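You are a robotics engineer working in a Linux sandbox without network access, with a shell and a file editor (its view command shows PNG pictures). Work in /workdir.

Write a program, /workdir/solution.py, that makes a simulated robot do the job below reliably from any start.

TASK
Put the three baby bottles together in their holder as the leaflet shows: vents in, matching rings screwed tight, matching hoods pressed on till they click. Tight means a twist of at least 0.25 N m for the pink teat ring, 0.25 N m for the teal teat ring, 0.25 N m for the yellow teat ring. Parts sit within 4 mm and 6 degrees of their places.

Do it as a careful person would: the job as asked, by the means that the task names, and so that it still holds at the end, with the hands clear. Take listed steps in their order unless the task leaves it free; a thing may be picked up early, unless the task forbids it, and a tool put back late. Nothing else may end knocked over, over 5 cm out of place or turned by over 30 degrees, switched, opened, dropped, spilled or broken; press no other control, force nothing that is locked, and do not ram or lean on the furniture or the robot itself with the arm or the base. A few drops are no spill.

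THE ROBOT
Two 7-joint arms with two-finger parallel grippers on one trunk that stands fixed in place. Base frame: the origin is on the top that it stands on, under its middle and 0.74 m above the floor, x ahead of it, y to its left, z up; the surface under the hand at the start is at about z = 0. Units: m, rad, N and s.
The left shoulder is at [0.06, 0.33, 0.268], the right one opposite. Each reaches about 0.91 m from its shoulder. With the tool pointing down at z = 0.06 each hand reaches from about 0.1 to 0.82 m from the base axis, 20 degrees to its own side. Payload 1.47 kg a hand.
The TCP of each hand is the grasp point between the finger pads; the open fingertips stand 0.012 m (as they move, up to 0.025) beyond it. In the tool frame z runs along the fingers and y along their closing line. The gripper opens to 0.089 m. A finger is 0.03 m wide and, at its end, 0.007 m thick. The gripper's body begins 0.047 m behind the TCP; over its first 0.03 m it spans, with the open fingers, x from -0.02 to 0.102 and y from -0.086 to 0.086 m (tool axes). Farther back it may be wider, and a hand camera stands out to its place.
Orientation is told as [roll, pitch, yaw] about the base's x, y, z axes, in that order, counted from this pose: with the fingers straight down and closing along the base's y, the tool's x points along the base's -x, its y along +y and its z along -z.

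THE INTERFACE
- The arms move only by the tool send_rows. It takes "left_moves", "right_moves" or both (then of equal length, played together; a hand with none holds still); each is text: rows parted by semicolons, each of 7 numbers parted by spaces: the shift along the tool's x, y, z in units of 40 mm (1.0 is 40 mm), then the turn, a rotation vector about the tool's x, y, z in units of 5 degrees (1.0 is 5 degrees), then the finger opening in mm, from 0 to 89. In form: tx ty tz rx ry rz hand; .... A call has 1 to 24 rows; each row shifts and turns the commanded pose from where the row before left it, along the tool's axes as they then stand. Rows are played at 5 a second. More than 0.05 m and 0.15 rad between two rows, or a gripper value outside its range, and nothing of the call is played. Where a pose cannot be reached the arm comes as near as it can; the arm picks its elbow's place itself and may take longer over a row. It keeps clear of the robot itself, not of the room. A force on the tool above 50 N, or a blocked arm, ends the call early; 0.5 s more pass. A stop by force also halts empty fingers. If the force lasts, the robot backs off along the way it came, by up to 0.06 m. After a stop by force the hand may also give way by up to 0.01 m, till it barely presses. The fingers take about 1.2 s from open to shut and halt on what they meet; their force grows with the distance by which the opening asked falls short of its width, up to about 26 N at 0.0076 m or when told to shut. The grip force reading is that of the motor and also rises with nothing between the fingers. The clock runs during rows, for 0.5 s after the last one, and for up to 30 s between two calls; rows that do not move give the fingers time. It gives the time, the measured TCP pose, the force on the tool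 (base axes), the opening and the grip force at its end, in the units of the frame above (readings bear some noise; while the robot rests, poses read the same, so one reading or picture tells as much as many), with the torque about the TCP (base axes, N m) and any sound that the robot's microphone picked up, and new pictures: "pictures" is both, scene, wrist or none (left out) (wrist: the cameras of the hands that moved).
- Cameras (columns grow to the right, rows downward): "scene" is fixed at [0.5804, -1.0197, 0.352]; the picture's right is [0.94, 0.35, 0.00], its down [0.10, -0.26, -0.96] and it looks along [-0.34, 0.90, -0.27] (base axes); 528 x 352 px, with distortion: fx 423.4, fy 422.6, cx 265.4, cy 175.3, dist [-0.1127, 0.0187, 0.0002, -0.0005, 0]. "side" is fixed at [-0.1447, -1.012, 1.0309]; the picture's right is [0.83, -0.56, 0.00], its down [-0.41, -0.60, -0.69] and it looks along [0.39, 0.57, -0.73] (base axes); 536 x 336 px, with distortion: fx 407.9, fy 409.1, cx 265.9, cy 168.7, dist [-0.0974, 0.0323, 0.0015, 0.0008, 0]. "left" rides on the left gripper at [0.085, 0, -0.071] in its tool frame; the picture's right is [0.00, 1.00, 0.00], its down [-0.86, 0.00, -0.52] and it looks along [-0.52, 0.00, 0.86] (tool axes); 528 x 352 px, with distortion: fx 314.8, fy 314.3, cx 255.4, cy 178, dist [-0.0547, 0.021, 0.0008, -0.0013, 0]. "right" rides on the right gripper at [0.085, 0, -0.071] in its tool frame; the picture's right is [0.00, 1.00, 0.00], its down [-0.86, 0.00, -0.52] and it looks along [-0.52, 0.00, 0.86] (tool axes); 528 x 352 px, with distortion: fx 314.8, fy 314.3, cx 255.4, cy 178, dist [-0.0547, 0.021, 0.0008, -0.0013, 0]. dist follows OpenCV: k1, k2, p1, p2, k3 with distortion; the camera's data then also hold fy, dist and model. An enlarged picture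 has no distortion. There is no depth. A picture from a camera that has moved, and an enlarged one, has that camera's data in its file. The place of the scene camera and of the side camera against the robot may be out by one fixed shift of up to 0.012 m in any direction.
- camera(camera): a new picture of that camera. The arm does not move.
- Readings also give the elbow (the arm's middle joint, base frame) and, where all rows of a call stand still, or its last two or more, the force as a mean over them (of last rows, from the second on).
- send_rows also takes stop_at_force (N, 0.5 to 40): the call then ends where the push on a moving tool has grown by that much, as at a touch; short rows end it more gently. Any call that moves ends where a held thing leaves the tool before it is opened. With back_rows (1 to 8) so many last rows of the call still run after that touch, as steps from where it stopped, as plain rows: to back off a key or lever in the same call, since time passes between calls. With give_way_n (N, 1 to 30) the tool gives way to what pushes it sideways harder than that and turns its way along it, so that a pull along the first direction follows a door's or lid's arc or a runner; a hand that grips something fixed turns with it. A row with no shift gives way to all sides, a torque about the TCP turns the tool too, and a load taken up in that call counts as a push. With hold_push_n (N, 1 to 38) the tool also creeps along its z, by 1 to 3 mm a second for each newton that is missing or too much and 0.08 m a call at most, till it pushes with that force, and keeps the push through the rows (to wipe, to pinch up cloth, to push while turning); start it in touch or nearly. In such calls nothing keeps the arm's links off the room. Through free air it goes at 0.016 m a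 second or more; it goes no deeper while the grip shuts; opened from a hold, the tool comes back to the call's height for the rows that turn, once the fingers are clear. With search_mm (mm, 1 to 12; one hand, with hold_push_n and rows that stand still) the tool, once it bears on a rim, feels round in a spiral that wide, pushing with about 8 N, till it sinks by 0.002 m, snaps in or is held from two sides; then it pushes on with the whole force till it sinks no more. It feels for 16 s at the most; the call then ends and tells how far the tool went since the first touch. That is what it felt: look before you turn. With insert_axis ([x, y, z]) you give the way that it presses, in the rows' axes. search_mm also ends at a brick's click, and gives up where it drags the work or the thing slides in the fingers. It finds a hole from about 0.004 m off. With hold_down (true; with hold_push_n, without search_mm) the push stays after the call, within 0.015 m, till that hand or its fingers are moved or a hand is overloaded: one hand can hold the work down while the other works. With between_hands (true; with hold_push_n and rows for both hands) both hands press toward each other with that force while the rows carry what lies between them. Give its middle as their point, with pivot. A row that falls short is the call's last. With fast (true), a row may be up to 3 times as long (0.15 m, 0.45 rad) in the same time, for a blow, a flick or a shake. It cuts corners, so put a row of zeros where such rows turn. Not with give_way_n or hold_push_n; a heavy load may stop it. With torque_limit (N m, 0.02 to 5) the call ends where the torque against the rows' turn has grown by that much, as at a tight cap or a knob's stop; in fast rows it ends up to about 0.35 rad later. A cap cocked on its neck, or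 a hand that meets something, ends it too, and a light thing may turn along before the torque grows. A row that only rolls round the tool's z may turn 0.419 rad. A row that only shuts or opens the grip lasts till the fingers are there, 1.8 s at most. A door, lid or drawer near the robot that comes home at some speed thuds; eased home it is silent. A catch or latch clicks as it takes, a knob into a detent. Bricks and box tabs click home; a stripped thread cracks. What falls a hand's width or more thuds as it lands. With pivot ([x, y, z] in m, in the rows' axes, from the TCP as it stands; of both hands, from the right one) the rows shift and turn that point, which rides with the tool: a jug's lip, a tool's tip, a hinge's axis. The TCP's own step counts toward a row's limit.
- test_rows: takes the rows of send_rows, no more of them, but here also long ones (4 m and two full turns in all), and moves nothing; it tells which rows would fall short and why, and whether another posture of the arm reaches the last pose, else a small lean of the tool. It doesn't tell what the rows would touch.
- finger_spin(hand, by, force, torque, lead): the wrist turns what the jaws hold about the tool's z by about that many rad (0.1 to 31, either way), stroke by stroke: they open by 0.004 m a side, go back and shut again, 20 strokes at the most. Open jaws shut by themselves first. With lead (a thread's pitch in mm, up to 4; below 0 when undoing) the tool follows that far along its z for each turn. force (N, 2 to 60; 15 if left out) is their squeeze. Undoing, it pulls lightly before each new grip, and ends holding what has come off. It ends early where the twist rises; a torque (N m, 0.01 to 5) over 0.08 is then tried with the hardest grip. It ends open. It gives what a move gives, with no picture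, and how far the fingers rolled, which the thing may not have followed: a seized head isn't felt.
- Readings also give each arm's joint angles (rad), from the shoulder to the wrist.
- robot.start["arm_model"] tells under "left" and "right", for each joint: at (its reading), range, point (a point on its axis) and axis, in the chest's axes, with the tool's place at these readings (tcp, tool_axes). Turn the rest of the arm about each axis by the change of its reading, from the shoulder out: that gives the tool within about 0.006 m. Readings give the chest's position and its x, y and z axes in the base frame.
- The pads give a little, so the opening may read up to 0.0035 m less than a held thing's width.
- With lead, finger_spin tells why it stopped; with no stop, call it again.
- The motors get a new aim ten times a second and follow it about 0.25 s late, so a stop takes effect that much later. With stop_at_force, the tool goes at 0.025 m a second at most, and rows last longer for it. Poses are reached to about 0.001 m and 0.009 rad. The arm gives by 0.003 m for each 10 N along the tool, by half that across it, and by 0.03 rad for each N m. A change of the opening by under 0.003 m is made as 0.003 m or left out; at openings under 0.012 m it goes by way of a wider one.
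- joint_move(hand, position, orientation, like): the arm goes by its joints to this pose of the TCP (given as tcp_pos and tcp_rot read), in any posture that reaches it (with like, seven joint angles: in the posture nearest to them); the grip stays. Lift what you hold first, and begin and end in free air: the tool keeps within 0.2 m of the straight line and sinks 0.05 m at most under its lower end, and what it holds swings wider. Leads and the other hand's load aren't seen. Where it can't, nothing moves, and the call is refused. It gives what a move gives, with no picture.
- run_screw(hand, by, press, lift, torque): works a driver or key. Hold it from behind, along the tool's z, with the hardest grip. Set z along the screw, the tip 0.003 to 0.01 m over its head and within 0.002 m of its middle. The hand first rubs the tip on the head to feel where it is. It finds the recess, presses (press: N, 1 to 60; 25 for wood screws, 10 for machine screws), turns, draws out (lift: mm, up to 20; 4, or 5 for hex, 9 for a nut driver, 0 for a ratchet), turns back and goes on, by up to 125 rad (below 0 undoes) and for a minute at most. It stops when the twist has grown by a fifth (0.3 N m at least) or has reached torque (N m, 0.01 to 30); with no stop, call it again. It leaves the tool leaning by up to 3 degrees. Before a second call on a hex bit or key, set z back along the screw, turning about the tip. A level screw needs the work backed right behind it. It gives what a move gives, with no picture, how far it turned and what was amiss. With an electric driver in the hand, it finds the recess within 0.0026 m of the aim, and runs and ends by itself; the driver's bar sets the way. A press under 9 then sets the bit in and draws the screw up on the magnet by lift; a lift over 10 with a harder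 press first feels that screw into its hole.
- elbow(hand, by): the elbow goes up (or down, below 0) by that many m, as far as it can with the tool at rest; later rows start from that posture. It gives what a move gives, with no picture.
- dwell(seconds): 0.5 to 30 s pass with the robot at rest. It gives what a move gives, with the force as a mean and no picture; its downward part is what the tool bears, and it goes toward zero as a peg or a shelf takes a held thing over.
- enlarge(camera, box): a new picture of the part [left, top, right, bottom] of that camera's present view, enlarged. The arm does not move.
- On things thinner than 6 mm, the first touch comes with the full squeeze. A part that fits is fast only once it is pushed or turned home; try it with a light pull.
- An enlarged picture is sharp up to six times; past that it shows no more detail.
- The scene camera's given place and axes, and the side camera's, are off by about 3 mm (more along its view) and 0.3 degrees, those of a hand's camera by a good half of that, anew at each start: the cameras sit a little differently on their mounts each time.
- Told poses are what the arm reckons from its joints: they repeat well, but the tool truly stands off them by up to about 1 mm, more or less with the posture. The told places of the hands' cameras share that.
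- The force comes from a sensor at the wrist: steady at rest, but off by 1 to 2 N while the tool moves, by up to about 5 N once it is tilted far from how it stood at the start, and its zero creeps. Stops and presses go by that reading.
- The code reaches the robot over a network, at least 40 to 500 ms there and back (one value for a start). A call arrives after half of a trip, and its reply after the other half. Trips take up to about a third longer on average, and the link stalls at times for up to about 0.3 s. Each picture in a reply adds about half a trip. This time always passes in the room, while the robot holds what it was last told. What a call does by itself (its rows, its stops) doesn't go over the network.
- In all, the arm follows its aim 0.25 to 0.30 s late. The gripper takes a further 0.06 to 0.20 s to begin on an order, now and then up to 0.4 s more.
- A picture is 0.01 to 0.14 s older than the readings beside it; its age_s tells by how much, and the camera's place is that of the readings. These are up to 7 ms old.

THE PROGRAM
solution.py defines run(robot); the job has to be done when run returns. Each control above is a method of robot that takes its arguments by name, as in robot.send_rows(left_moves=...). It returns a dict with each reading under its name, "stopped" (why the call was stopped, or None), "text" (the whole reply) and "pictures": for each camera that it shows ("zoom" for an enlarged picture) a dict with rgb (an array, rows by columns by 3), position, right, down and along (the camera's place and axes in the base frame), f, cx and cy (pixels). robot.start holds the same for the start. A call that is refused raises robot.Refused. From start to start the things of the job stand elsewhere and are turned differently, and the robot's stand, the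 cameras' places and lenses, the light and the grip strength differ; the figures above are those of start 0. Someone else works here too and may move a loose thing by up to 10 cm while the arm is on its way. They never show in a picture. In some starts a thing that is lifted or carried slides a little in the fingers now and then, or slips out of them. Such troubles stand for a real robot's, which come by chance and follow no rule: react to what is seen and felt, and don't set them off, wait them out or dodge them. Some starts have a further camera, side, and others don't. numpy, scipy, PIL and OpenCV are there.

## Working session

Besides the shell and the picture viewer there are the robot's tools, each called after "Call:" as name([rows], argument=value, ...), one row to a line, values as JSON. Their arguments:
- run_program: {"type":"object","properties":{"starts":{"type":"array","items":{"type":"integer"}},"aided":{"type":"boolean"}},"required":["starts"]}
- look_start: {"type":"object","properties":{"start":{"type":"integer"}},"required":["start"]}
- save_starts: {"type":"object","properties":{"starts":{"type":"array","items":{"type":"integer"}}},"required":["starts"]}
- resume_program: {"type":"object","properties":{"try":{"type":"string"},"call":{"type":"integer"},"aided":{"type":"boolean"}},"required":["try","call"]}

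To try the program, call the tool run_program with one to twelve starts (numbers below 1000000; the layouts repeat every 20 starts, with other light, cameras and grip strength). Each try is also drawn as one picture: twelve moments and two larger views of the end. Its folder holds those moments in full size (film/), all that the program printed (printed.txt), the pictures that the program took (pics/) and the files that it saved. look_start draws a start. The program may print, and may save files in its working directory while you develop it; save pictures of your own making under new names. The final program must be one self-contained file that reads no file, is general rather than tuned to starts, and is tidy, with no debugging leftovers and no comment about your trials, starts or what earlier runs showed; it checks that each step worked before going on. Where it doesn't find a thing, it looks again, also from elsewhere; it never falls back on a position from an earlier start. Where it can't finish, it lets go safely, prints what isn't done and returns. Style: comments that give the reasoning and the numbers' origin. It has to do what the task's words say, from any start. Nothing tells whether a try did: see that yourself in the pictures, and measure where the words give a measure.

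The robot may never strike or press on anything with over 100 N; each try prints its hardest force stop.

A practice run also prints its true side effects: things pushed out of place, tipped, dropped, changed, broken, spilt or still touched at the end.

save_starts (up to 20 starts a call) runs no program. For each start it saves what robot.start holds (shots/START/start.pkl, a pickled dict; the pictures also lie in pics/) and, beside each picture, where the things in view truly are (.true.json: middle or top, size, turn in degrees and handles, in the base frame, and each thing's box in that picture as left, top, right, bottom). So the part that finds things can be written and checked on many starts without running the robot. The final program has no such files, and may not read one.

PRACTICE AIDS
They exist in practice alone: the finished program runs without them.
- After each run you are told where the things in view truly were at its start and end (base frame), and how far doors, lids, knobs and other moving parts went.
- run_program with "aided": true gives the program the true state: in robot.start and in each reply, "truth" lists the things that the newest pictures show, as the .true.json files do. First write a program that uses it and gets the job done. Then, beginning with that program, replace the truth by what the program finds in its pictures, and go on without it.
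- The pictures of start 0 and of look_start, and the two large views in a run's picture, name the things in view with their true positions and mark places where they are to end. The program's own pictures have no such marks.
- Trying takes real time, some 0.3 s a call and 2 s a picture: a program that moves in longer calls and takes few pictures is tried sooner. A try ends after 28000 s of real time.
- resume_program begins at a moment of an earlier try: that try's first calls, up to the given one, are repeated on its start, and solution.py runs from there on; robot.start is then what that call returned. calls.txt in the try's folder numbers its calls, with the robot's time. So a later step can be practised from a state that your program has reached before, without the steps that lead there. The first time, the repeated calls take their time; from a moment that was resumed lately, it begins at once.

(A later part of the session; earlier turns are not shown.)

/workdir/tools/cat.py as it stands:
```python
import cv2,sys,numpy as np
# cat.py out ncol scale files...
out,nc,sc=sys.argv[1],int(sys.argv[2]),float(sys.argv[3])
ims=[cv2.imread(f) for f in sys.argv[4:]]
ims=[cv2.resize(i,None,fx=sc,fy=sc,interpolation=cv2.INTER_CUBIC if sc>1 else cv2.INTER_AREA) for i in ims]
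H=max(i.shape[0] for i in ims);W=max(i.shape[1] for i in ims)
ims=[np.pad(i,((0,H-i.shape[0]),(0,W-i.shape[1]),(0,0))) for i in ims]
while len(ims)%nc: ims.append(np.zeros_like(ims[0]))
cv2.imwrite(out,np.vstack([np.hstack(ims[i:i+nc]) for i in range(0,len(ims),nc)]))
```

```bash
cd /workdir; P=runs/049_start124/pics; ls $P | grep png | tr '\n' ' '; echo; cat src/70_plans.py
```

```text
000_left.png 000_right.png 000_scene.png 000_side.png 006_right.png 009_right.png 011_right.png 014_right.png 017_right.png 023_left.png 026_left.png 028_left.png 031_left.png 033_left.png 044_right.png 046_right.png 055_right.png 057_right.png 075_right.png 084_left.png 086_left.png 094_left.png 096_left.png 113_left.png 118_left.png 120_left.png 128_left.png 130_left.png 137_left.png 142_left.png 144_left.png 155_left.png 157_left.png 164_left.png 168_left.png 170_left.png 180_left.png 183_left.png 189_left.png 194_left.png 197_left.png 199_left.png 201_left.png 204_left.png 206_left.png 210_right.png 213_right.png 215_right.png 217_right.png 219_right.png 222_right.png 224_right.png 226_right.png 228_right.png 230_right.png 235_left.png 237_left.png 239_left.png 241_left.png 244_left.png 246_left.png 249_left.png 251_left.png 253_left.png 255_left.png 259_right.png 262_right.png 264_right.png 266_right.png 268_right.png 271_right.png 273_right.png 275_right.png 277_right.png 279_right.png 284_left.png 286_left.png 288_left.png 290_left.png 292_left.png 295_left.png 297_left.png 299_left.png 301_left.png 303_left.png 307_right.png 310_right.png 312_right.png 314_right.png 316_right.png 320_right.png 322_right.png 330_right.png 332_right.png 343_right.png 351_left.png 353_left.png 358_right.png 360_right.png 411_left.png 413_left.png 421_left.png 423_left.png 437_left.png 448_left.png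 450_left.png 455_right.png 457_right.png 513_right.png 515_right.png 522_right.png 525_right.png 531_right.png 535_right.png 537_right.png 562_left.png 564_left.png 571_left.png 573_left.png 579_left.png 583_left.png 585_left.png 606_left.png 608_left.png 610_left.png 612_left.png 614_left.png 618_right.png 620_right.png 622_right.png 624_right.png 626_right.png 632_left.png 634_left.png 636_left.png 638_left.png 641_left.png 643_left.png 645_left.png 647_left.png 649_left.png 653_left.png 658_right.png 661_right.png 663_right.png 665_right.png 667_right.png 669_right.png 672_right.png 
# ----------------------------------------------------------------------------- planning

# A way to have the hand at a part. part: as it then stands; (p, R): the tool's pose there;
# back, q: the corners of the empty hand's path from p back to where it hovers, and its postures;
# lift, q_lifted: the corners of the loaded hand's path from p on, and the posture at its end.
Way = namedtuple("Way", "cost hand hold part p R opening back q lift q_lifted")

SPINS, FINE_SPINS = np.radians(np.arange(0, 360, 15)), np.radians(np.arange(0, 360, 7.5))
LEANS = np.radians([0, 180] + [sign * lean for lean in (15, 30, 40, 50, 60, 72, 87, 110, 135) for sign in (-1, 1)])


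def first_found(plans):
    """The first of some plans that has come out, or None."""
    return next(filter(None, plans), None)


def way_back(p, R, opening, slant=None):
    """The empty hand comes in along its own axis over the last 65 mm, which takes the fingertips
    past the tallest part. Gives where that begins and where it hovers before, at travel height,
    both counted from p. Unless a slant is given, it comes down so that the part stays in view."""
    spheres, near = hand_spheres(opening), -0.065 * R[..., 2]
    slant = unit(UP - R[..., 2] if slant is None else slant)
    lowest = (p + near)[..., 2] + (R[..., 2, :] @ spheres[:, :3].T - spheres[:, 3]).min(-1)
    rise = np.maximum((Mover.TRAVEL_HEIGHT - lowest) / np.maximum(slant[..., 2], 0.5), 0.03)
    return np.stack([near, near + slant * rise[..., None]])


def stations(corners):
    """Points along the lines between corners, closer at each line's start."""
    return np.stack([corners[0]] + [a + (b - a) * k for a, b in zip(corners, corners[1:])
                                    for k in (0.12, 0.27, 0.43, 0.6, 0.8, 1)], -2)


def arc(p, R, centre, angles):
    """Poses swung clockwise, as seen from above, about the upright through centre."""
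    swing = turn(-UP * np.asarray(angles)[:, None])
    return centre + (swing @ (p - centre)[..., None, :, None])[..., 0], swing @ R[..., None, :, :]


class Planner:
    """Chooses hands, holds and postures for the scene as it stands. A cost of 1 is as bad as a
    tool that leans by 1 rad. The arm that is not being planned for is taken as parked.
    whim: a random cost of up to this much for each hold, so that a failed plan is not repeated.
    bold: as a last resort, search more finely, let the fingers open by just 4 mm a side, and let the
        hand come within 1 mm of things, which is about how well their places are known."""

    CROWD = 0.2  # m: how far from its work a leaning hand can meet a loose part
    EASY = 2.5  # a way that costs more has next to no room somewhere

    def __init__(self, mover, whim=0.0, bold=False):
        self.mover, self.scene, self.whim, self.known = mover, mover.scene, whim, {}
        self.spins, self.least_gape, self.least_gap = (FINE_SPINS, 0.008, 0.001) if bold else (SPINS, 0.011, 0.0025)

    def along(self, hand, q, p, R, spheres, skip, close):
        """Follow paths (p, R)[path, station] from postures q. Gives the postures and a cost at each
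        station, infinite where it won't do. The things in close are those being worked on, whose
        places are known to a millimetre; the others get the least gap, and 20 mm if they can."""
        mover, arm, shape = self.mover, self.mover.arms[hand], p.shape[:2]
        p, R = p.reshape(-1, 3), np.broadcast_to(R, shape + (3, 3)).reshape(-1, 3, 3)
        q, good = arm.follow(p, R, np.repeat(q, shape[1], 0), steps=9)
        parked = mover.body(other(hand), mover.parked(other(hand)))
        things, table, robot = mover.gaps(hand, q, spheres, [skip, *close], parked)
        points = p[:, None] + spheres[:, :3] @ np.swapaxes(R, 1, 2)
        for thing in close:
            good &= (thing.distance(points) - spheres[:, 3]).min(1) > 0.001
        for balk in mover.unreached[hand]:
            good &= (norm(p - balk[0]) > 0.04) | (angle_between(R[..., 2], balk[1][:, 2]) > 0.15)
        good &= (things > self.least_gap) & (table > 0.002) & (robot > 0.01) & (arm.room(q) > 0)
        tight = np.clip(1 - np.array([things / 0.02, robot / 0.04, arm.room(q) / 0.3]), 0, 1)
        cost = np.where(good, [1.5, 1, 0.5] @ tight ** 2, np.inf).reshape(shape)
        q = q.reshape(shape + (7,))
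        # Near a singular posture the joints race, and the robot would not follow as reckoned.
        cost[:, 1:] += np.where(np.abs(np.diff(q, axis=1)).max(2) > 0.6, np.inf, 0)
        return q, cost

    def ways(self, hand, hold, part, gape, under=(), lift=None, slant=None, spins=SPINS):
        """The ways for a hand to come to a part with its fingers wider by gape, and if a lift is
        given, to go along that with the part; the best first."""
        opening, shut = hold.width + gape, hand_spheres(hold.width)
        # Round an upright part the spins are squared to the holder, whose wells leave little room.
        p, R = hold.tool_poses(part, spins + self.scene.holder.yaw * (part.tilt < 0.1))
        points = p[:, None] + shut[:, :3] @ np.swapaxes(R, 1, 2)
        free = (np.minimum(self.scene.distance(points, [hold.part]), points[..., 2]) - shut[:, 3]).min(1) > 0.001
        q, index = self.mover.arms[hand].solve(p[free], R[free], (0, 0.7, -0.7), (1, -1)) if free.any() else ((), ())
        if not len(q):
            return []
        p, R = p[free][index], R[free][index]
        back = way_back(p, R, opening, slant)
        postures, cost = self.along(hand, q, stations([p, *(p + back)]), R[:, None], hand_spheres(opening),
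                                    hold.part, [part, *under])
        cost, lifted = cost.max(1), q
        if lift is not None:
            path, more = self.along(hand, q, stations([p + step for step in lift]), R[:, None], shut, hold.part, under)
            cost, lifted = np.maximum(cost, more.max(1)), path[:, -1]
        # Best are an upright tool, level jaws, an upright elbow, a plain wrist and a short way there.
        cost += angle_between(R[..., 2], -UP) ** 2 + 2 * R[:, 2, 1] ** 2 + np.abs(q) @ [0, 0, 0.15, 0, 0.08, 0, 0.03]
        cost += 0.04 * norm((q - self.mover.joints(hand)) * JOINT_WEIGHTS) + 30 * (0.02 - gape)
        cost += 0.5 * (q[:, 5] < 0.3) + self.whim * self.mover.random.uniform()
        return [Way(cost[i], hand, hold, part, p[i], R[i], opening, back[:, i], postures[i], lift, lifted[i])
                for i in np.argsort(cost) if cost[i] < np.inf]

    def gaps_along(self, part, path, skip):
        """The gaps between a part's spheres and the other things as it is shifted along a path."""
        spheres, steps = part.spheres(), np.vstack([np.linspace(a, b, 40) for a, b in zip(path, path[1:])])
        return self.scene.distance(spheres[:, :3] + steps[:, None], skip) - spheres[:, 3]

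    def lifts(self, part, skip):
        """Paths that take a part up to travel height: straight up, or else drawn out from under
        something first. It may touch things at the start, but what has come clear has to stay so,
        by 10 mm if possible: the stand tips at a touch that the wrist can't feel."""
        spheres = part.spheres()
        # It takes 95 mm to get a hood's spheres a travelling gap above the teat.
        top = UP * max(part.shape.entry + 0.05, 0.095, Mover.TRAVEL_HEIGHT - (spheres[:, 2] - spheres[:, 3]).min())
        straight, paths = [0 * UP, top], []
        for path in [straight] + [[0 * UP, 0.008 * UP, 0.008 * UP + out, top + out] for far in (0.03, 0.06, 0.09, 0.12)
                                  for out in far * heading(SPINS[::2])]:
            gaps = self.gaps_along(part, path, skip)
            nearest = gaps[gaps < np.maximum.accumulate(gaps) - 0.002].min(initial=0.01)
            if path is straight and nearest == 0.01:
                return [straight]
            if nearest > 0.004:
                paths.append((norm(path[-1] - top) - 15 * nearest, path))
        if not paths and part.axis[2] > 0.9:  # what seems to be above an upright part is a hole that it stands in
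            return [straight]
        return [path for _, path in sorted(paths, key=lambda pair: pair[0])[:5]]

    def carrying(self, hand, hold, pose, under=()):
        """The ways to take a part up from a pose, which are also those to set it down there."""
        if under and hold.shape is VENT:
            pose = self.over_rim(hold, pose)
            if pose.base[2] > VENT.seat + 0.025:  # that would be dropping it
                return []
        found = []
        for lift, gape in itertools.product(self.lifts(pose, [hold.part, *under]), (0.02, self.least_gape)):
            if not found or (found[0].cost > 1.5 and gape < 0.02):
                found += self.ways(hand, hold, pose, gape, under, lift, spins=self.spins)
                found.sort(key=lambda way: way.cost)
        return found

    @staticmethod
    def over_rim(hold, seat):
        """The fingers reach below a vent's flange, so it is let go where they clear the bottle's
        rim by 3 mm, and slides home by its weight."""
        pads = hand_spheres(hold.width)
        pads = pads[pads[:, 2] > -0.02]
        lowest = seat.base[2] + ((pads[:, :3] - hold.base) @ hold.axis - pads[:, 3]).min()
        return seat.copy(seat.base + UP * max(BOTTLE.seat + BOTTLE.height + 0.003 - lowest, 0))

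    def transfer(self, part, start, end, under=(), hold=Hold.by_waist):
        """Ways to pick a part up at start with a hold that also lets it be put at end, or None."""
        def options(hand, lean, pose, below):
            key = hand, hold, lean, part, pose
                self.known[key] = self.carrying(hand, hold(part, lean), pose, below)

        def blind(lean):  # a vent whose flange faces the camera hides its tube
            return 0.8 * (part.shape is VENT and 0.4 < lean < 1.3)

        def least_cost(lean):
            return (abs(lean) - start.tilt) ** 2 + (abs(lean) - end.tilt) ** 2 + blind(lean)

        best, cost = None, 7.0
        for lean, hand in itertools.product(sorted(LEANS, key=least_cost), HANDS):
            # Between them the two ends always cost some 0.4 more than their leaning does.
            if least_cost(lean) + 0.4 < cost and self.known.get((hand, hold, lean, part, end), True):
                picks = options(hand, lean, start, ())
                puts = picks and options(hand, lean, end, under)
                if puts and picks[0].cost + puts[0].cost + blind(lean) < cost:
                    best, cost = picks, picks[0].cost + puts[0].cost + blind(lean)
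        return best

    def table_poses(self, part):
        """Poses on free spots of the table that both arms reach; its usual way of resting first."""
        spots = np.array([(x, y, 0) for x in np.arange(0.14, 0.53, 0.025) for y in np.arange(-0.35, 0.36, 0.025)])
        room = self.scene.distance(spots + 0.02 * UP, [part])
        score, chosen = np.minimum(room, 0.11) - 0.12 * norm(spots - [0.33, 0, 0]) - (room < 0.05), []
        for point in self.scene.crowded:
            score -= 0.2 * (norm((spots - point)[:, :2]) < self.CROWD)
        for i in np.argsort(-score):
            if score[i] > -0.5 and len(chosen) < 5 and all(norm(spots[i] - spot) > 0.1 for spot in chosen):
                chosen.append(spots[i])
        for tilt, spot in itertools.product(part.shape.rests[:1 if part.shape is VENT else 2], chosen):
            for towards in SPINS[::4] if tilt else [0]:
                pose = part.rested(tilt, towards, spot)
                if (self.scene.distance(pose.spheres()[:, :3], [part]) - pose.spheres()[:, 3]).min() > 0.015:
                    yield pose

    def direct(self, part, seat, under):
        return self.transfer(part, part, seat, under)

    def detour(self, part, seat, under, hold=Hold.by_waist):
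        """Ways to pick a part up and lay it on the table so that it can be taken to its seat."""
        for pose in self.table_poses(part):
            picks = self.transfer(part, part, pose, hold=hold)
            if picks and self.transfer(part, pose, seat, under):
                return picks

    def detour_by_tube(self, part, seat, under):
        return first_found(self.detour(part, seat, under, hold) for hold in Hold.kinds(part)[1:])

    def aside(self, part, hold=Hold.by_waist):
        """Ways to pick a part up and lay it on any free spot."""
        poses = itertools.islice(self.table_poses(part), 12)
        return first_found(self.transfer(part, part, pose, hold=hold) for pose in poses)

    def clearing(self, work):
        """Ways to pick up the nearest loose part that may keep the hands from their work on another."""
        self.scene.crowded = [work.middle] + self.scene.crowded[:1]
        apart = {part: norm((part.middle - work.middle)[:2])
                 for part in self.scene.loose() if part.seen and part is not work}
        return first_found(self.aside(part) for part in sorted(apart, key=apart.get) if apart[part] < self.CROWD)

    def laying(self, hand, hold, seat=None, under=()):
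        """Ways to lay a held part on the table; if possible so that it can be taken to its seat.
        One that has slid deeper between the fingers is let go as much higher as they then need."""
        for rise in (0, 0.005, 0.01, 0.015, 0.025):
            fallback = None
            for pose in self.table_poses(hold.part):
                puts = self.carrying(hand, hold, pose.copy(pose.base + UP * rise))
                if puts and (seat is None or self.transfer(hold.part, pose, seat, under)):
                    return puts
                fallback = fallback or puts
            if fallback:
                return fallback

    def takeable(self, part, pose, most=np.inf):
        """Could a lying part be picked up from a pose, at less than this cost?"""
        return any(way.cost < most for lean in np.radians([-87, -72, 72, 87, -50, 50, -110, 110]) for hand in HANDS
                   for hold in Hold.kinds(part)[:2] for way in self.carrying(hand, hold(part, lean), pose))

    def forestalling(self):
        """Ways to lay a vent aside early, if the bottles would bar the way to it from their wells."""
        scene, loose = self.scene, [part for part in self.scene.loose() if part.seen]
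        scene.foreseen = [scene.seat(part, part.colour) for part in loose if part.shape is BOTTLE]
        barred = [part for part in loose if part.shape is VENT and not self.takeable(part, part, self.EASY)
                  and any(norm(part.middle - bottle.base) < 0.15 for bottle in scene.foreseen)]
        scene.foreseen = []
        return first_found(planner.aside(part, hold) for planner in (self, Planner(self.mover, self.whim, bold=True))
                           for part in barred for hold in Hold.kinds(part))

    def pushing(self, part):
        """Ways to slide a part that lies against something out about along its length, the hand
        going broadside or, through a narrow gap, edgeways. A vent's tip is too low to be pushed."""
        ends = (True, False)[:1 if part.shape is VENT else 2] if abs(part.axis[2]) < 0.6 else ()
        for far, top, aside in itertools.product((0.04, 0.07, 0.11, 0.16), ends, (0, 0.1, -0.1, 0.2, -0.2)):
            along = heading(np.arctan2(part.axis[1], part.axis[0]) + np.pi * top + aside)
            gaps = self.gaps_along(part, [0 * UP, far * along], [part])
            if gaps.min() > min(gaps[0].min(), 0) - 0.003 and self.takeable(part, part.copy(part.base + far * along)):
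                for leans in ([72, 87, 110], [15, 30, 50]):
                    holds = [Hold.behind(part, top, lean, askew) for lean in np.radians(leans) for askew in SPINS[::6]]
                    path = [0 * UP, (far + 0.01) * along]
                    ways = [way for hand in HANDS for hold in holds
                            for way in self.ways(hand, hold, part, 0, lift=path, spins=self.spins)]
                    if ways:
                        return sorted(ways, key=lambda way: way.cost)

    def pressing(self, stack):
        """Ways to bring the shut fingertips 5 mm over a hood's flat top; if the tool has to lean,
        their lower corner goes over the middle."""
        hood = stack[-1]
        holds = [Hold(hood, lean, HOOD.height, -0.012 * np.sign(lean), finger_reach(0.012) + 0.005, 0.012)
                 for lean in np.radians([0, -15, 15, -30, 30])]
        return sorted((way for hand in HANDS for hold in holds for way in self.ways(hand, hold, hood, 0, stack[:-1])),
                      key=lambda way: way.cost)

    def steadying(self, hand, stack):
        """Ways to hold a bottle from the side, midway between the holder and the ring. The camera
        is out of the other hand's way underneath, where it lets the tool lean by 60 degrees. Close
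        to the robot it may have to go on top, or the hand may have to come in from the front."""
        found = {}
        for spins, slant in itertools.product((SPINS, FINE_SPINS[1::2]), (None, UP + heading(0))):
            for lean in np.radians([-60, -48, 60, 75, 88]) if len(found) < 30 else ():
                hold = Hold(stack[0], lean, 0.058, 0, 0.010, BOTTLE.waist[1])
                for way in self.ways(hand, hold, stack[0], 0.012, stack[1:], slant=slant, spins=spins):
                    found.setdefault((lean, *way.p.round(5), round(way.q[0, 2] / 0.7)), way)  # one for each elbow
        ways = sorted(found.values(), key=lambda way: way.cost - 0.8 * way.hold.lean ** 2 + 0.5 * (way.hold.lean > 0))
        return ways[:40]

    def screwing(self, stack):
        """A bottle spins in its well, so it takes both hands. Gives plans, the best first: (cost,
        the way of the hand that turns the ring, its stroke in rad, the way of the steadying hand)."""
        ring, plans, angles = stack[-1], [], np.arange(0, 2.1, 0.25)
        steadying = {hand: self.steadying(other(hand), stack) for hand in HANDS}
        for lean, hand in itertools.product(np.radians([0, -15, 15, -30, 30]), HANDS):
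            hold = Hold.by_waist(ring, lean)
            ways = self.ways(hand, hold, ring, 0.012, stack[:-1])[:50] if steadying[hand] else []
            if not ways or (lean and len(plans) > 3):
                continue
            spheres = hand_spheres(ways[0].opening)
            p, R, back = (np.array([getattr(way, name) for way in ways]) for name in ("p", "R", "q"))
            stroke, cost = self.along(hand, back[:, 0], *arc(p, R, ring.base, angles), spheres, ring, stack[:-1])
            centres, radii = self.padded(hand, np.concatenate([stroke, back], 1), spheres)
            for steady in steadying[hand]:
                theirs, their_radii = self.padded(steady.hand, steady.q, hand_spheres(steady.opening))
                gaps = sphere_gaps(centres, radii, theirs[0], their_radii)
                # The turning hand waits at its hover while the other comes in.
                waiting = sphere_gaps(centres[:, -1:], radii, theirs, their_radii).min(1)
                clear = (gaps[:, :len(angles)] > 0.002) & (cost < np.inf)
                length = angles[np.maximum(np.cumprod(clear, 1).sum(1) - 1, 0)]
                length *= (gaps[:, len(angles):].min(1) > 0.002) & (waiting > 0.005)
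                total = [way.cost + steady.cost for way in ways] + 1.5 / np.maximum(length, 1e-3)
                best = np.argmin(total)
                if length[best] > 0:
                    plans.append((total[best], ways[best], length[best], steady))
        return sorted(plans, key=lambda plan: plan[0])

    def padded(self, hand, q, spheres):
        """An arm's spheres, those of its links 8 mm fatter: the robot places its elbow itself."""
        centres, radii = self.mover.arms[hand].spheres(q.reshape(-1, 7), spheres)
        return centres.reshape(q.shape[:-1] + (-1, 3)), radii + 0.008 * (np.arange(len(radii)) < len(ARM_SPHERES))
```

View /workdir/runs/049_start124/film.png

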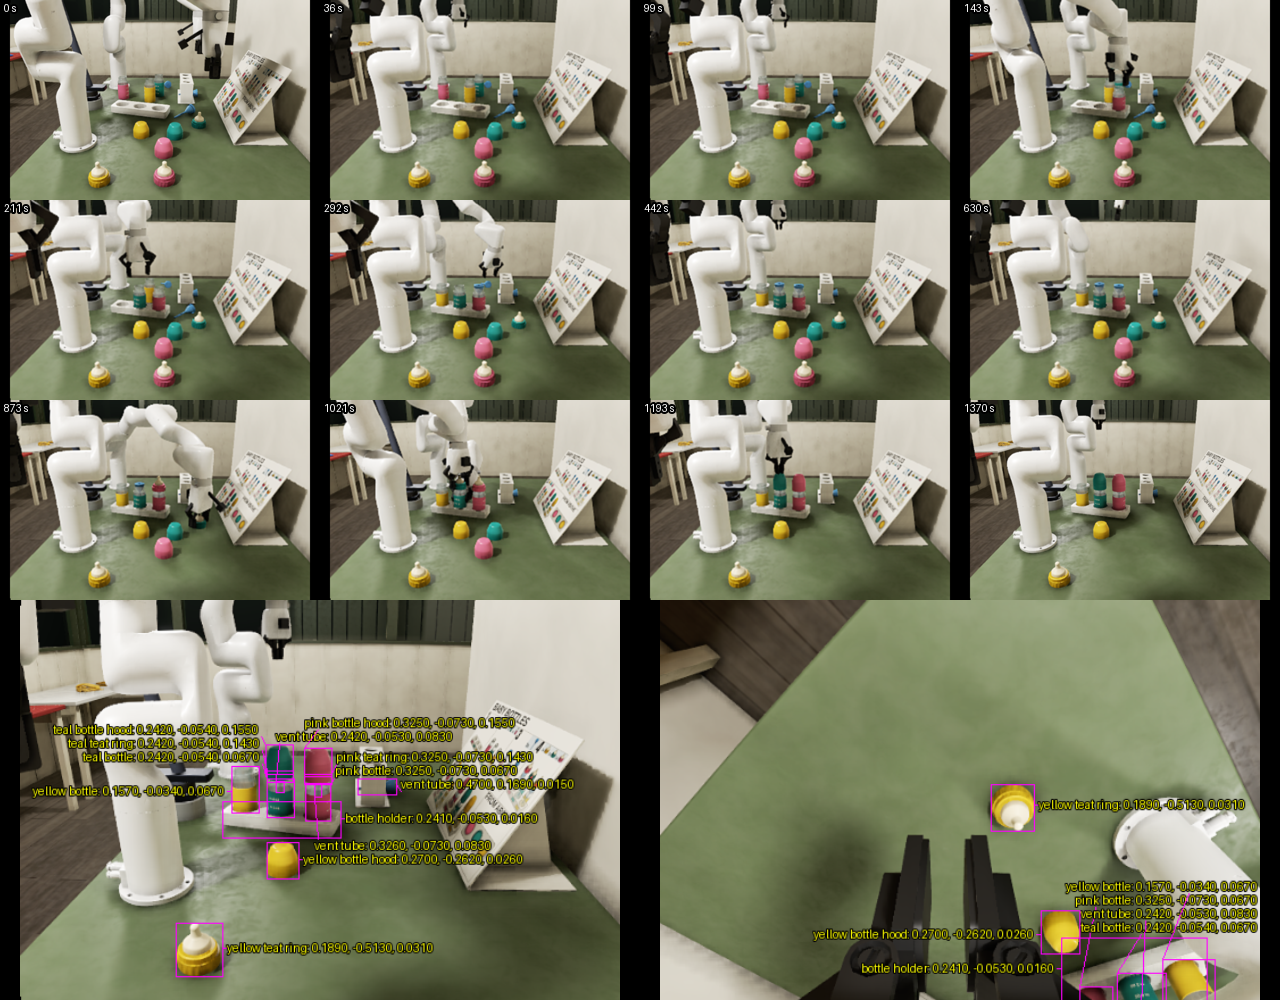

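```bash
cd /workdir; P=runs/049_start124/pics; python3 tools/cat.py /tmp/m124.png 3 1 $P/189_left.png $P/194_left.png $P/197_left.png $P/199_left.png $P/201_left.png $P/204_left.png $P/206_left.png $P/210_right.png $P/213_right.png $P/215_right.png $P/217_right.png $P/219_right.png; ls runs | grep -E "start(4|24|44|64|84|104|124)$"; sed -n 150,185p runs/049_start124/calls.txt | tr '\n' ';'
```

```text
010_start4
024_start4
025_start4
026_start4
027_start4
028_start4
031_start4
032_start4
033_start24
033_start4
039_start64
048_start104
049_start124
150 307.0 s camera;151 308.5 s send_rows;152 308.9 s camera;153 310.2 s send_rows;154 315.4 s send_rows;155 317.3 s send_rows;156 318.8 s send_rows;157 320.1 s send_rows;158 320.4 s camera;159 334.0 s send_rows;160 335.8 s joint_move;161 336.9 s send_rows;162 337.3 s camera;163 339.0 s send_rows;164 341.9 s joint_move;165 342.2 s camera;166 347.0 s joint_move;167 347.4 s camera;168 351.5 s joint_move;169 351.8 s camera;170 354.5 s joint_move;171 354.8 s camera;172 359.5 s joint_move;173 359.8 s camera;174 363.0 s joint_move;175 366.1 s joint_move;176 370.1 s joint_move;177 370.5 s camera;178 375.3 s joint_move;179 375.7 s camera;180 379.7 s joint_move;181 380.1 s camera;182 382.8 s joint_move;183 383.1 s camera;184 387.8 s joint_move;185 388.2 s camera;
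```

View /tmp/m124.png

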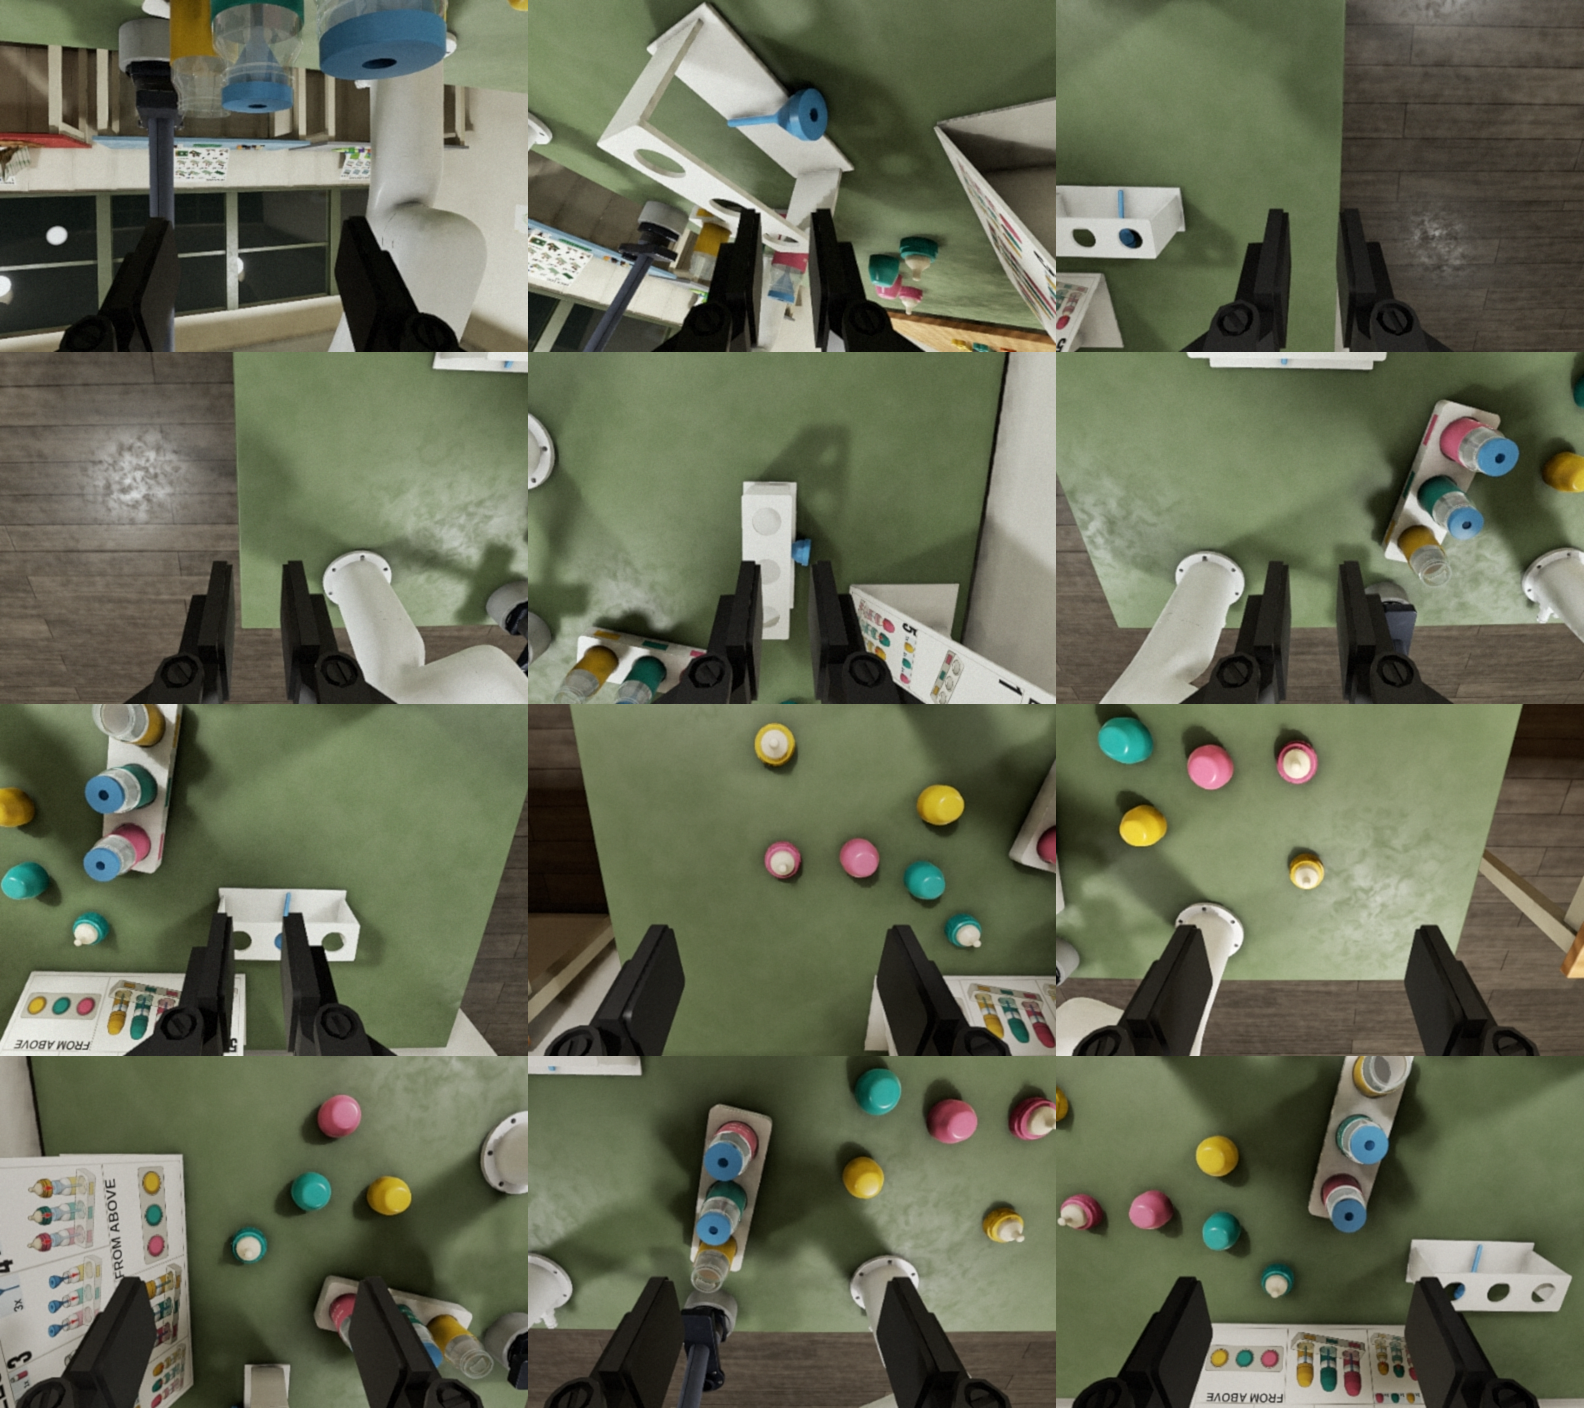

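```bash
cd /workdir; cat src/30_things.py; cat tools/pl.py
```

```text
# ----------------------------------------------------------------------------- the things of the job

# What a pixel may show. OWN stands for a part's own colour, RIM for the strip round its outline.
UNKNOWN, TABLE, PLAIN, CLEAR, OWN, RIM = range(6)
PAINT = {"pink": 6, "teal": 7, "yellow": 8, "blue": 9}
COLOURS = ("pink", "teal", "yellow")


class Shape:
    """A solid of revolution. Its z runs up its axis, from its lowest point as it is assembled.
    pieces: convex slices, each (its look, [(z, radius), ...]), measured in enlarged pictures.
    waist: where the pads take it: its z and its width there, how far that lies in from the
        fingertips at most, and how far below it they may reach without touching the table.
    rests: the tilts, in degrees, at which it can lie on the table.
    seat: the height of its lowest point when it has been set in its place on the holder.
    entry: from how far above that it can meet anything on its way in."""

    CELL, SPAN = 0.0005, 0.07

    def __init__(self, name, pieces, waist, rests, seat, entry):
        self.name, self.waist, self.rests, self.seat, self.entry = name, waist, np.radians(rests), seat, entry
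        around = heading(np.arange(32) * np.pi / 16)
        self.pieces = [(look, np.vstack([r * around + z * UP for z, r in rings])) for look, rings in pieces]
        self.profile = np.vstack([rings for _, rings in pieces])
        self.height, self.radius = self.profile.max(0)
        self.bound = np.hypot(self.height / 2, self.radius)
        # Signed distances in the half plane (z, radius), as a table.
        rows, cols = int((self.height + 2 * self.SPAN) / self.CELL), int((self.radius + self.SPAN) / self.CELL)
        z, r = np.arange(rows) * self.CELL - self.SPAN, np.arange(cols) * self.CELL
        inside = (r < self.radius_at(z)[:, None]).astype(np.uint8)
        self.table = self.CELL * (cv2.distanceTransform(1 - inside, cv2.DIST_L2, 5)
                                  - cv2.distanceTransform(inside, cv2.DIST_L2, 5))

    def radius_at(self, z):
        return np.interp(z, *self.profile.T, left=0, right=0)

    def postures(self, tilts=None, count=16):
        """(tilt, towards) for each of its rests, or of these tilts, at so many headings."""
        return [(tilt, towards) for tilt in (self.rests if tilts is None else tilts)
                for towards in np.arange(count if np.sin(tilt) > 0.3 else 1) * 2 * np.pi / count]

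    def lowest(self, tilt):
        """Height of its lowest point over its base point."""
        return (self.profile @ [np.cos(tilt), -np.sin(tilt)]).min()


BOTTLE = Shape("bottle", [(OWN, [(0, 0.0255), (0.003, 0.028), (0.080, 0.028)]),
                          (CLEAR, [(0.080, 0.0275), (0.093, 0.027), (0.106, 0.0215)]),
                          (CLEAR, [(0.106, 0.0215), (0.118, 0.0215)])],
               waist=(0.078, 0.056, 0.0145, 1), rests=(0, 90, 180), seat=0.008, entry=0.024)
VENT = Shape("vent", [(OWN, [(0, 0.004), (0.061, 0.004)]),
                      (OWN, [(0.061, 0.004), (0.0862, 0.0178), (0.0935, 0.0178)]),
                      (OWN, [(0.0935, 0.021), (0.1027, 0.021)])],
             waist=(0.0985, 0.042, 0.009, 1), rests=(79, 10, 180), seat=0.032, entry=0.094)
RING = Shape("teat ring", [(OWN, [(0, 0.0285), (0.0145, 0.0285)]),
                           (OWN, [(0.0145, 0.0258), (0.023, 0.026), (0.0255, 0.024)]),
                           (PLAIN, [(0.0255, 0.0185), (0.032, 0.0185), (0.043, 0.007)]),
                           (PLAIN, [(0.043, 0.006), (0.057, 0.006), (0.0605, 0.003)])],
             waist=(0.011, 0.057, 0.008, 0.008), rests=(0, 90, 120), seat=0.1185, entry=0.017)
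HOOD = Shape("hood", [(OWN, [(0, 0.0288), (0.024, 0.0288), (0.0475, 0.0197), (0.0515, 0.015)])],
             waist=(0.016, 0.0575, 0.0115, 0.012), rests=(0, 90, 112, 180), seat=0.130, entry=0.02)
SHAPES = (BOTTLE, VENT, RING, HOOD)  # in the leaflet's order
RING_HOME = 0.1135  # the height of a ring's foot once it is screwed down


class Part:
    """A bottle, vent, ring or hood, and where it is believed to be."""

    def __init__(self, shape, colour, base=(0, 0, 0), axis=UP):
        self.shape, self.colour, self.paint = shape, colour, PAINT[colour]
        self.base, self.axis = np.array(base, float), unit(axis)
        self.paints, self.hollow = [self.paint], shape is BOTTLE
        self.seen = False  # is its place known?
        self.resting = True  # does it rest on something level, in one of its usual ways?
        self.fast = False  # has it been screwed tight or clicked on?
        self.pinch = np.zeros(3)  # along which line it is squeezed oval, and by what share of its width

    def __str__(self):
        return f"{self.colour} {self.shape.name}"

    def at(self, z):
        return self.base + z * self.axis

    @property
    def middle(self):
        return self.at(self.shape.height / 2)

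    @property
    def tilt(self):
        return angle_between(self.axis, UP)

    def copy(self, base=None, axis=None, resting=True):
        part = Part(self.shape, self.colour, self.base if base is None else base, self.axis if axis is None else axis)
        part.resting = resting
        return part

    def rested(self, tilt, towards=0.0, spot=(0, 0, 0)):
        """A copy that rests on the table with its middle over a spot."""
        axis = heading(towards) * np.sin(tilt) + UP * np.cos(tilt)
        return self.copy(spot - axis * [1, 1, 0] * self.shape.height / 2 - UP * self.shape.lowest(tilt), axis)

    def spheres(self):
        """Spheres (x, y, z, radius) on its axis that cover it."""
        shape, z = self.shape, np.linspace(0.008, self.shape.height - 0.008, 7)
        radii = np.maximum(shape.radius_at(z - 0.006), shape.radius_at(z + 0.006)) + 0.001
        return np.column_stack([self.base + z[:, None] * self.axis, radii])

    def put(self, like):
        self.base, self.axis, self.resting, self.seen = like.base.copy(), like.axis.copy(), like.resting, True

    def move(self, shift, spin=(0, 0, 0)):
        """Shift it, and spin it about its middle."""
        middle, self.axis = self.middle + shift, turn(spin) @ self.axis
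        self.base = middle - self.axis * self.shape.height / 2

    def freedom(self):
        """How far a fit may shift and turn it: axes, and the six spreads along and about them.
        What stands flat keeps its height and stays level."""
        axes = frame_about(self.axis)
        axes = axes_from_xz(np.cross(axes[:, 1], UP), UP)
        if not self.resting:
            return axes, [0.02, 0.02, 0.02, 0.3, 0.3, 0.3]
        if abs(self.axis[2]) > 0.9999:
            return axes, [0.03, 0.03, 0.0002, 1e-5, 1e-5, 1e-5]
        return axes, [0.03, 0.03, 0.002, 0.02 + 0.2 * self.axis[2] ** 2, 0.04, 0.6]

    def pieces(self):
        axes = frame_about(self.axis)
        axes -= np.outer(self.pinch, unit(self.pinch) @ axes)
        return [(self.paint if look == OWN else look, self.base + points @ axes.T)
                for look, points in self.shape.pieces]

    def distance(self, points):
        shape = self.shape
        out = norm(points - self.middle) - shape.bound
        near = out < shape.SPAN
        d = points[near] - self.base
        z = d @ self.axis
        row = np.clip((z + shape.SPAN) / shape.CELL + 0.5, 0, len(shape.table) - 1).astype(int)
        col = np.minimum(norm(d - z[:, None] * self.axis) / shape.CELL + 0.5, shape.table.shape[1] - 1)
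        out[near] = np.maximum(out[near], shape.table[row, col.astype(int)])
        return out


class Hold(Part):
    """A part as it sits at the fingers, placed in the tool's frame. Its axis leans from the tool's
    -z by lean, towards the camera or else askew of it, and its point at height z lies at (x, depth)
    in that frame."""

    def __init__(self, part, lean, z, x, depth, width, askew=0.0):
        axis = heading(askew) * np.sin(lean) - UP * np.cos(lean)
        super().__init__(part.shape, part.colour, np.array([x, 0, depth]) - z * axis, axis)
        self.part, self.lean, self.z, self.width = part, lean, z, width
        self.tries = 0  # how often it has been on its way to be set down

    @classmethod
    def by_waist(cls, part, lean):
        """A leaning finger's lower corner would meet the table before a low waist lay on the pad.
        The waist is then shifted towards that corner, 15 mm from the pad's middle."""
        z, width, inset, room = part.shape.waist
        if part.shape is BOTTLE and abs(lean) > np.pi / 2:  # from its foot's end, its waist is out of reach
            z = 0.03
        sin, cos = max(abs(np.sin(lean)), 0.01), max(np.cos(lean), 0.3)
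        across = np.clip(0.015 - 0.4 * room / sin, 0, 0.009)
        inset = np.clip((room - (0.015 - across) * sin) / cos, 0.005, inset)
        return cls(part, lean, z, -np.sign(lean) * across, finger_reach(width) - inset, width)

    @classmethod
    def by_tube(cls, vent, lean, z=None):
        """A vent by its 8 mm tube, near the pads' corner that has to clear the table when it lies.
        The pads end 4 mm short of the cone, unless that slants away beyond the fingertips."""
        across = 0.010 * np.clip(4 * (VENT.rests[0] - abs(lean)), -1, 1)
        z = z or (0.042 + across if abs(lean) < np.radians(100) else 0.045)
        return cls(vent, lean, z, np.sign(lean) * across, finger_reach(0.008) - 0.005, 0.008)

    @classmethod
    def by_tip(cls, vent, lean):
        """As far down a lying vent's tube as the fingertips can get round it."""
        return cls.by_tube(vent, lean, 0.026)

    @classmethod
    def kinds(cls, part):
        return (cls.by_waist, cls.by_tube, cls.by_tip) if part.shape is VENT else (cls.by_waist,)

    @classmethod
    def behind(cls, part, top, lean, askew):
        """Not a hold but a push: the shut fingertips stand 10 mm off a lying part's top or foot, and
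        8 mm above its axis. At lean 0 they point at that end."""
        off = 0.010 + 0.015 * np.sin(lean) - 0.008 * np.cos(lean)
        lean, z = (lean, part.shape.height + off) if top else (np.pi - lean, -off)
        return cls(part, lean, z, 0, finger_reach(0.012) + 0.008, 0.012, askew)

    def tool_poses(self, part, spins):
        """The parts are round, so the tool may stand at any spin about a part's axis."""
        R = frame_about(part.axis) @ turn(UP * spins[:, None]) @ frame_about(self.axis).T
        return part.base - R @ self.base, R

    def tool_pose(self, part, near):
        """Of these poses, the one whose axes are nearest to the given ones."""
        now = near @ self.axis
        R = turn(unit(np.cross(now, part.axis)) * angle_between(now, part.axis)) @ near
        return part.base - R @ self.base, R

    def carried(self, p, R, slide=0.006):
        """The part in the room when the tool is at (p, R). It can slide and swing in the pads'
        plane; out of it, it only seems to move, by the camera's own error."""
        part = self.copy(p + R @ self.base, R @ self.axis)
        part.pinch = R @ self.pinch
        part.freedom = lambda: (R, [slide, 0.0005, slide, 0.005, slide / 0.03, 0.005])
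        return part


class Fixture:
    """A white thing made of boxes that stands level. Its x runs along its length.
    BOXES: (middle, half sizes, lean about x), measured in pictures; it is searched for by the first."""

    BOXES, CORNER = (), 0.0
    YAWS, NEAREST = (0, 180), 0.05  # it is searched for at these turns (degrees), from this x on
    SUPPORT = 0.4  # the share of its outline that has to show; a likeness elsewhere has less
    paint, paints, hollow = PLAIN, (), True

    def __init__(self, place=(0, 0), yaw=0.0):
        self.base, self.yaw = np.array([place[0], place[1], 0.0]), yaw

    def __str__(self):
        return type(self).__name__.lower()

    @property
    def middle(self):
        return self.base

    @property
    def axes(self):
        return turn(UP * self.yaw)

    def to_world(self, points):
        return self.base + np.asarray(points, float) @ self.axes.T

    def move(self, shift, spin=(0, 0, 0)):
        self.base, self.yaw = self.base + shift * np.array([1, 1, 0]), self.yaw + spin[2]

    def freedom(self):
        return np.eye(3), [0.03, 0.03, 1e-5, 1e-5, 1e-5, 0.2]

    def boxes(self):
        axes = self.axes
        return [(self.base + axes @ middle, axes @ turn([lean, 0, 0]), np.array(half))
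                for middle, half, lean in self.BOXES]

    def pieces(self):
        arc = heading((np.arange(16) + 0.5) * np.pi / 8)
        signs = np.vstack([np.sign(arc) + UP, np.sign(arc) - UP])
        rounding = self.CORNER * np.vstack([arc, arc])
        return [(PLAIN, middle + (signs * (half - self.CORNER * (1 - UP)) + rounding) @ axes.T)
                for middle, axes, half in self.boxes()]

    def distance(self, points):
        return np.min([box_distance(points, *box) for box in self.boxes()], 0)


class Holder(Fixture):
    BOXES, CORNER = [((0, 0, 0.016), (0.128, 0.042, 0.016), 0)], 0.01
    WELLS = (-0.086, 0.0, 0.086)
    paints = [PAINT[colour] for colour in COLOURS]  # on its labels
    order = None  # the colours of its wells, once the labels are read

    def well(self, colour):
        return self.to_world([self.WELLS[self.order.index(colour)], 0, 0])


class Stand(Fixture):
    BOXES = [((0, 0, 0.101), (0.107, 0.032, 0.002), 0), ((0, 0, 0.002), (0.11, 0.042, 0.002), 0),
             ((-0.105, 0, 0.052), (0.002, 0.032, 0.05), 0), ((0.105, 0, 0.052), (0.002, 0.032, 0.05), 0)]


class Leaflet(Fixture):
    BOXES = [((0, 0, 0.002), (0.21, 0.0965, 0.002), 0), ((0, -0.003, 0.1325), (0.21, 0.002, 0.161), -0.61)]
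    YAWS, NEAREST, SUPPORT = (-120, -58), 0.4, 0.3  # it faces the robot; its back is against a white wall

    def wall_distance(self, points):
        """The leaflet stands with its back to a wall."""
        return self.base[0] + 0.08 - points[..., 0]


"offline test of Job.step on random layouts (kinematics only): pl.py first last [drop probability]"
import sys,time,shutil,importlib,os; sys.path.insert(0,'/workdir/tools'); sys.path.insert(0,'/tmp')
import plain as S
from plain import *
from fake import Fake
class F(Fake):
    def send_rows(s,**a):
        h='left' if 'left_moves' in a else 'right'; s.st=dict(s.st); s.st[h+'_opening']=float(a[h+'_moves'].split()[-1])/1e3; return s.st
def free(sc,part,gap):
    z=np.linspace(.004,part.shape.height-.008,30); sp=np.column_stack([part.base+z[:,None]*part.axis,part.shape.radius_at(z)]); feet=np.array([[.06,.33,0],[.06,-.33,0]])
    return (sc.distance(sp[:,:3],[part])-sp[:,3]).min()>gap and (norm((sp[:,None,:3]-feet)[...,:2])-sp[:,3:]).min()>.075+gap
def layout(sc,g):
    sc.leaflet=Leaflet((g.uniform(.56,.70),g.uniform(-.24,.14)),np.radians(g.uniform(-96,-84)))
    while 1:
        sc.holder=sc.stand=None
        h=Holder((g.uniform(.13,.39),g.uniform(-.2,.15)),np.radians(g.choice([90,-90])+g.normal()*6 if g.random()<.5 else g.uniform(-180,180)))
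        st=Stand((g.uniform(.31,.47),g.uniform(.1,.4)),np.radians(g.uniform(-107,-82)))
        P=np.vstack([p for _,p in h.pieces()]+[h.to_world([[x,y,.01] for x in(-.06,0,.06) for y in(-.04,.04)])])
        if sc.distance(P).min()>.04 and st.distance(P).min()>.04 and sc.distance(np.vstack([p for _,p in st.pieces()])).min()>.03 and norm((P[:,None]-[[.06,.33,0],[.06,-.33,0]])[...,:2]).min()>.12: break
    sc.holder,sc.stand=h,st; h.order=list(COLOURS)
    for p in sc.parts:
        box={BOTTLE:(.03,.49,-.19,.55),VENT:(.11,.56,-.17,.57)}.get(p.shape,(.07,.58,-.58,.05))
        while 1:
            c=p.rested(p.shape.rests[0],g.uniform(0,7),np.array([g.uniform(*box[:2]),g.uniform(*box[2:]),0]))
            if free(sc,c,.025): p.put(c); break
class J(Job):
    def go(s,h,q,op): s.mover.robot.set(h,q); s.mover.robot.st[h+'_opening']=s.mover.asked[h]=op; s.mover.state=s.mover.robot.st; s.mover.aim[h]=s.mover.pose(h)
    def note(s,k,w): s.o.append('%s%s%d/%.1f'%(k,w.hand[0].upper(),round(np.degrees(w.hold.lean)),w.cost))
    def pick(s,ways):
        w=s.reach(ways); s.note(w.hold.shape.name[0]+':',w); s.go(w.hand,w.q_lifted,w.hold.width); part=w.hold.part; part.seen=False
        if s.g.random()<s.drop:
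            for _ in range(999):
                c=part.rested(s.g.choice([r for r in part.shape.rests if not(part.shape is VENT and r<.5)]),s.g.uniform(0,7),(part.middle+(s.scene.holder.base-part.middle)*s.g.random()+s.g.normal(size=3)*.07)*[1,1,0])
                if free(s.scene,c,-.001) and c.middle[0]>-.05: part.put(c); s.o.append('DROP%d%s'%(np.degrees(c.tilt),c.middle[:2].round(2))); s.troubles.update([s.well]); return
        s.mover.load[w.hand]=w.hold
    def push(s,ways):
        w=s.reach(ways); s.note('PUSH',w); s.go(w.hand,w.q[-1],w.opening); w.hold.part.base=w.hold.part.base+w.lift[1]-.01*unit(w.lift[1]); s.o.append('(%.2f)'%norm(w.lift[-1][:2])); s.troubles.update([s.well])
    def put(s,ways,colour=None):
        w=s.reach(ways,True); s.note('>' if colour else '>TABLE',w); s.mover.load[w.hand]=None; s.go(w.hand,w.q[-1],w.opening); p=w.hold.part
        p.put(s.scene.seat(p,colour) if colour else w.part)
        if colour: s.scene.stacks[colour].append(p); s.troubles[colour]=0
    def screw(s,plans,ring):
        w,L,st=s.take_places(plans); s.o.append('S%.2f'%L); ring.base[2]=RING_HOME
    def click(s,ways,hood): s.reach(ways)
    def make_room(s,pl,w): s.o.append('ROOM(%s)'%w); Job.make_room(s,pl,w)
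def make(n,drop):
    j=J(F(n%20,vars(S))); j.mover.robot.st['stopped']=None; j.g=np.random.default_rng(n); j.drop=drop; layout(j.scene,j.g); j.eyes.survey=lambda:None; j.o=[]; j.mishaps=Trouble
    S.print=lambda *a:j.o.append('!'+a[0][9:]); return j
if __name__=='__main__':
  for n in range(int(sys.argv[1]),int(sys.argv[2])):
    j=make(n,float(sys.argv[3])); t=time.process_time(); j.work(); h=j.scene.holder
    print(n,'OK' if all(j.stage(c)==4 for c in COLOURS) else 'FAIL','%ds'%(time.process_time()-t),h.base[:2].round(2),round(np.degrees(h.yaw)),' '.join(j.o),flush=True)
```

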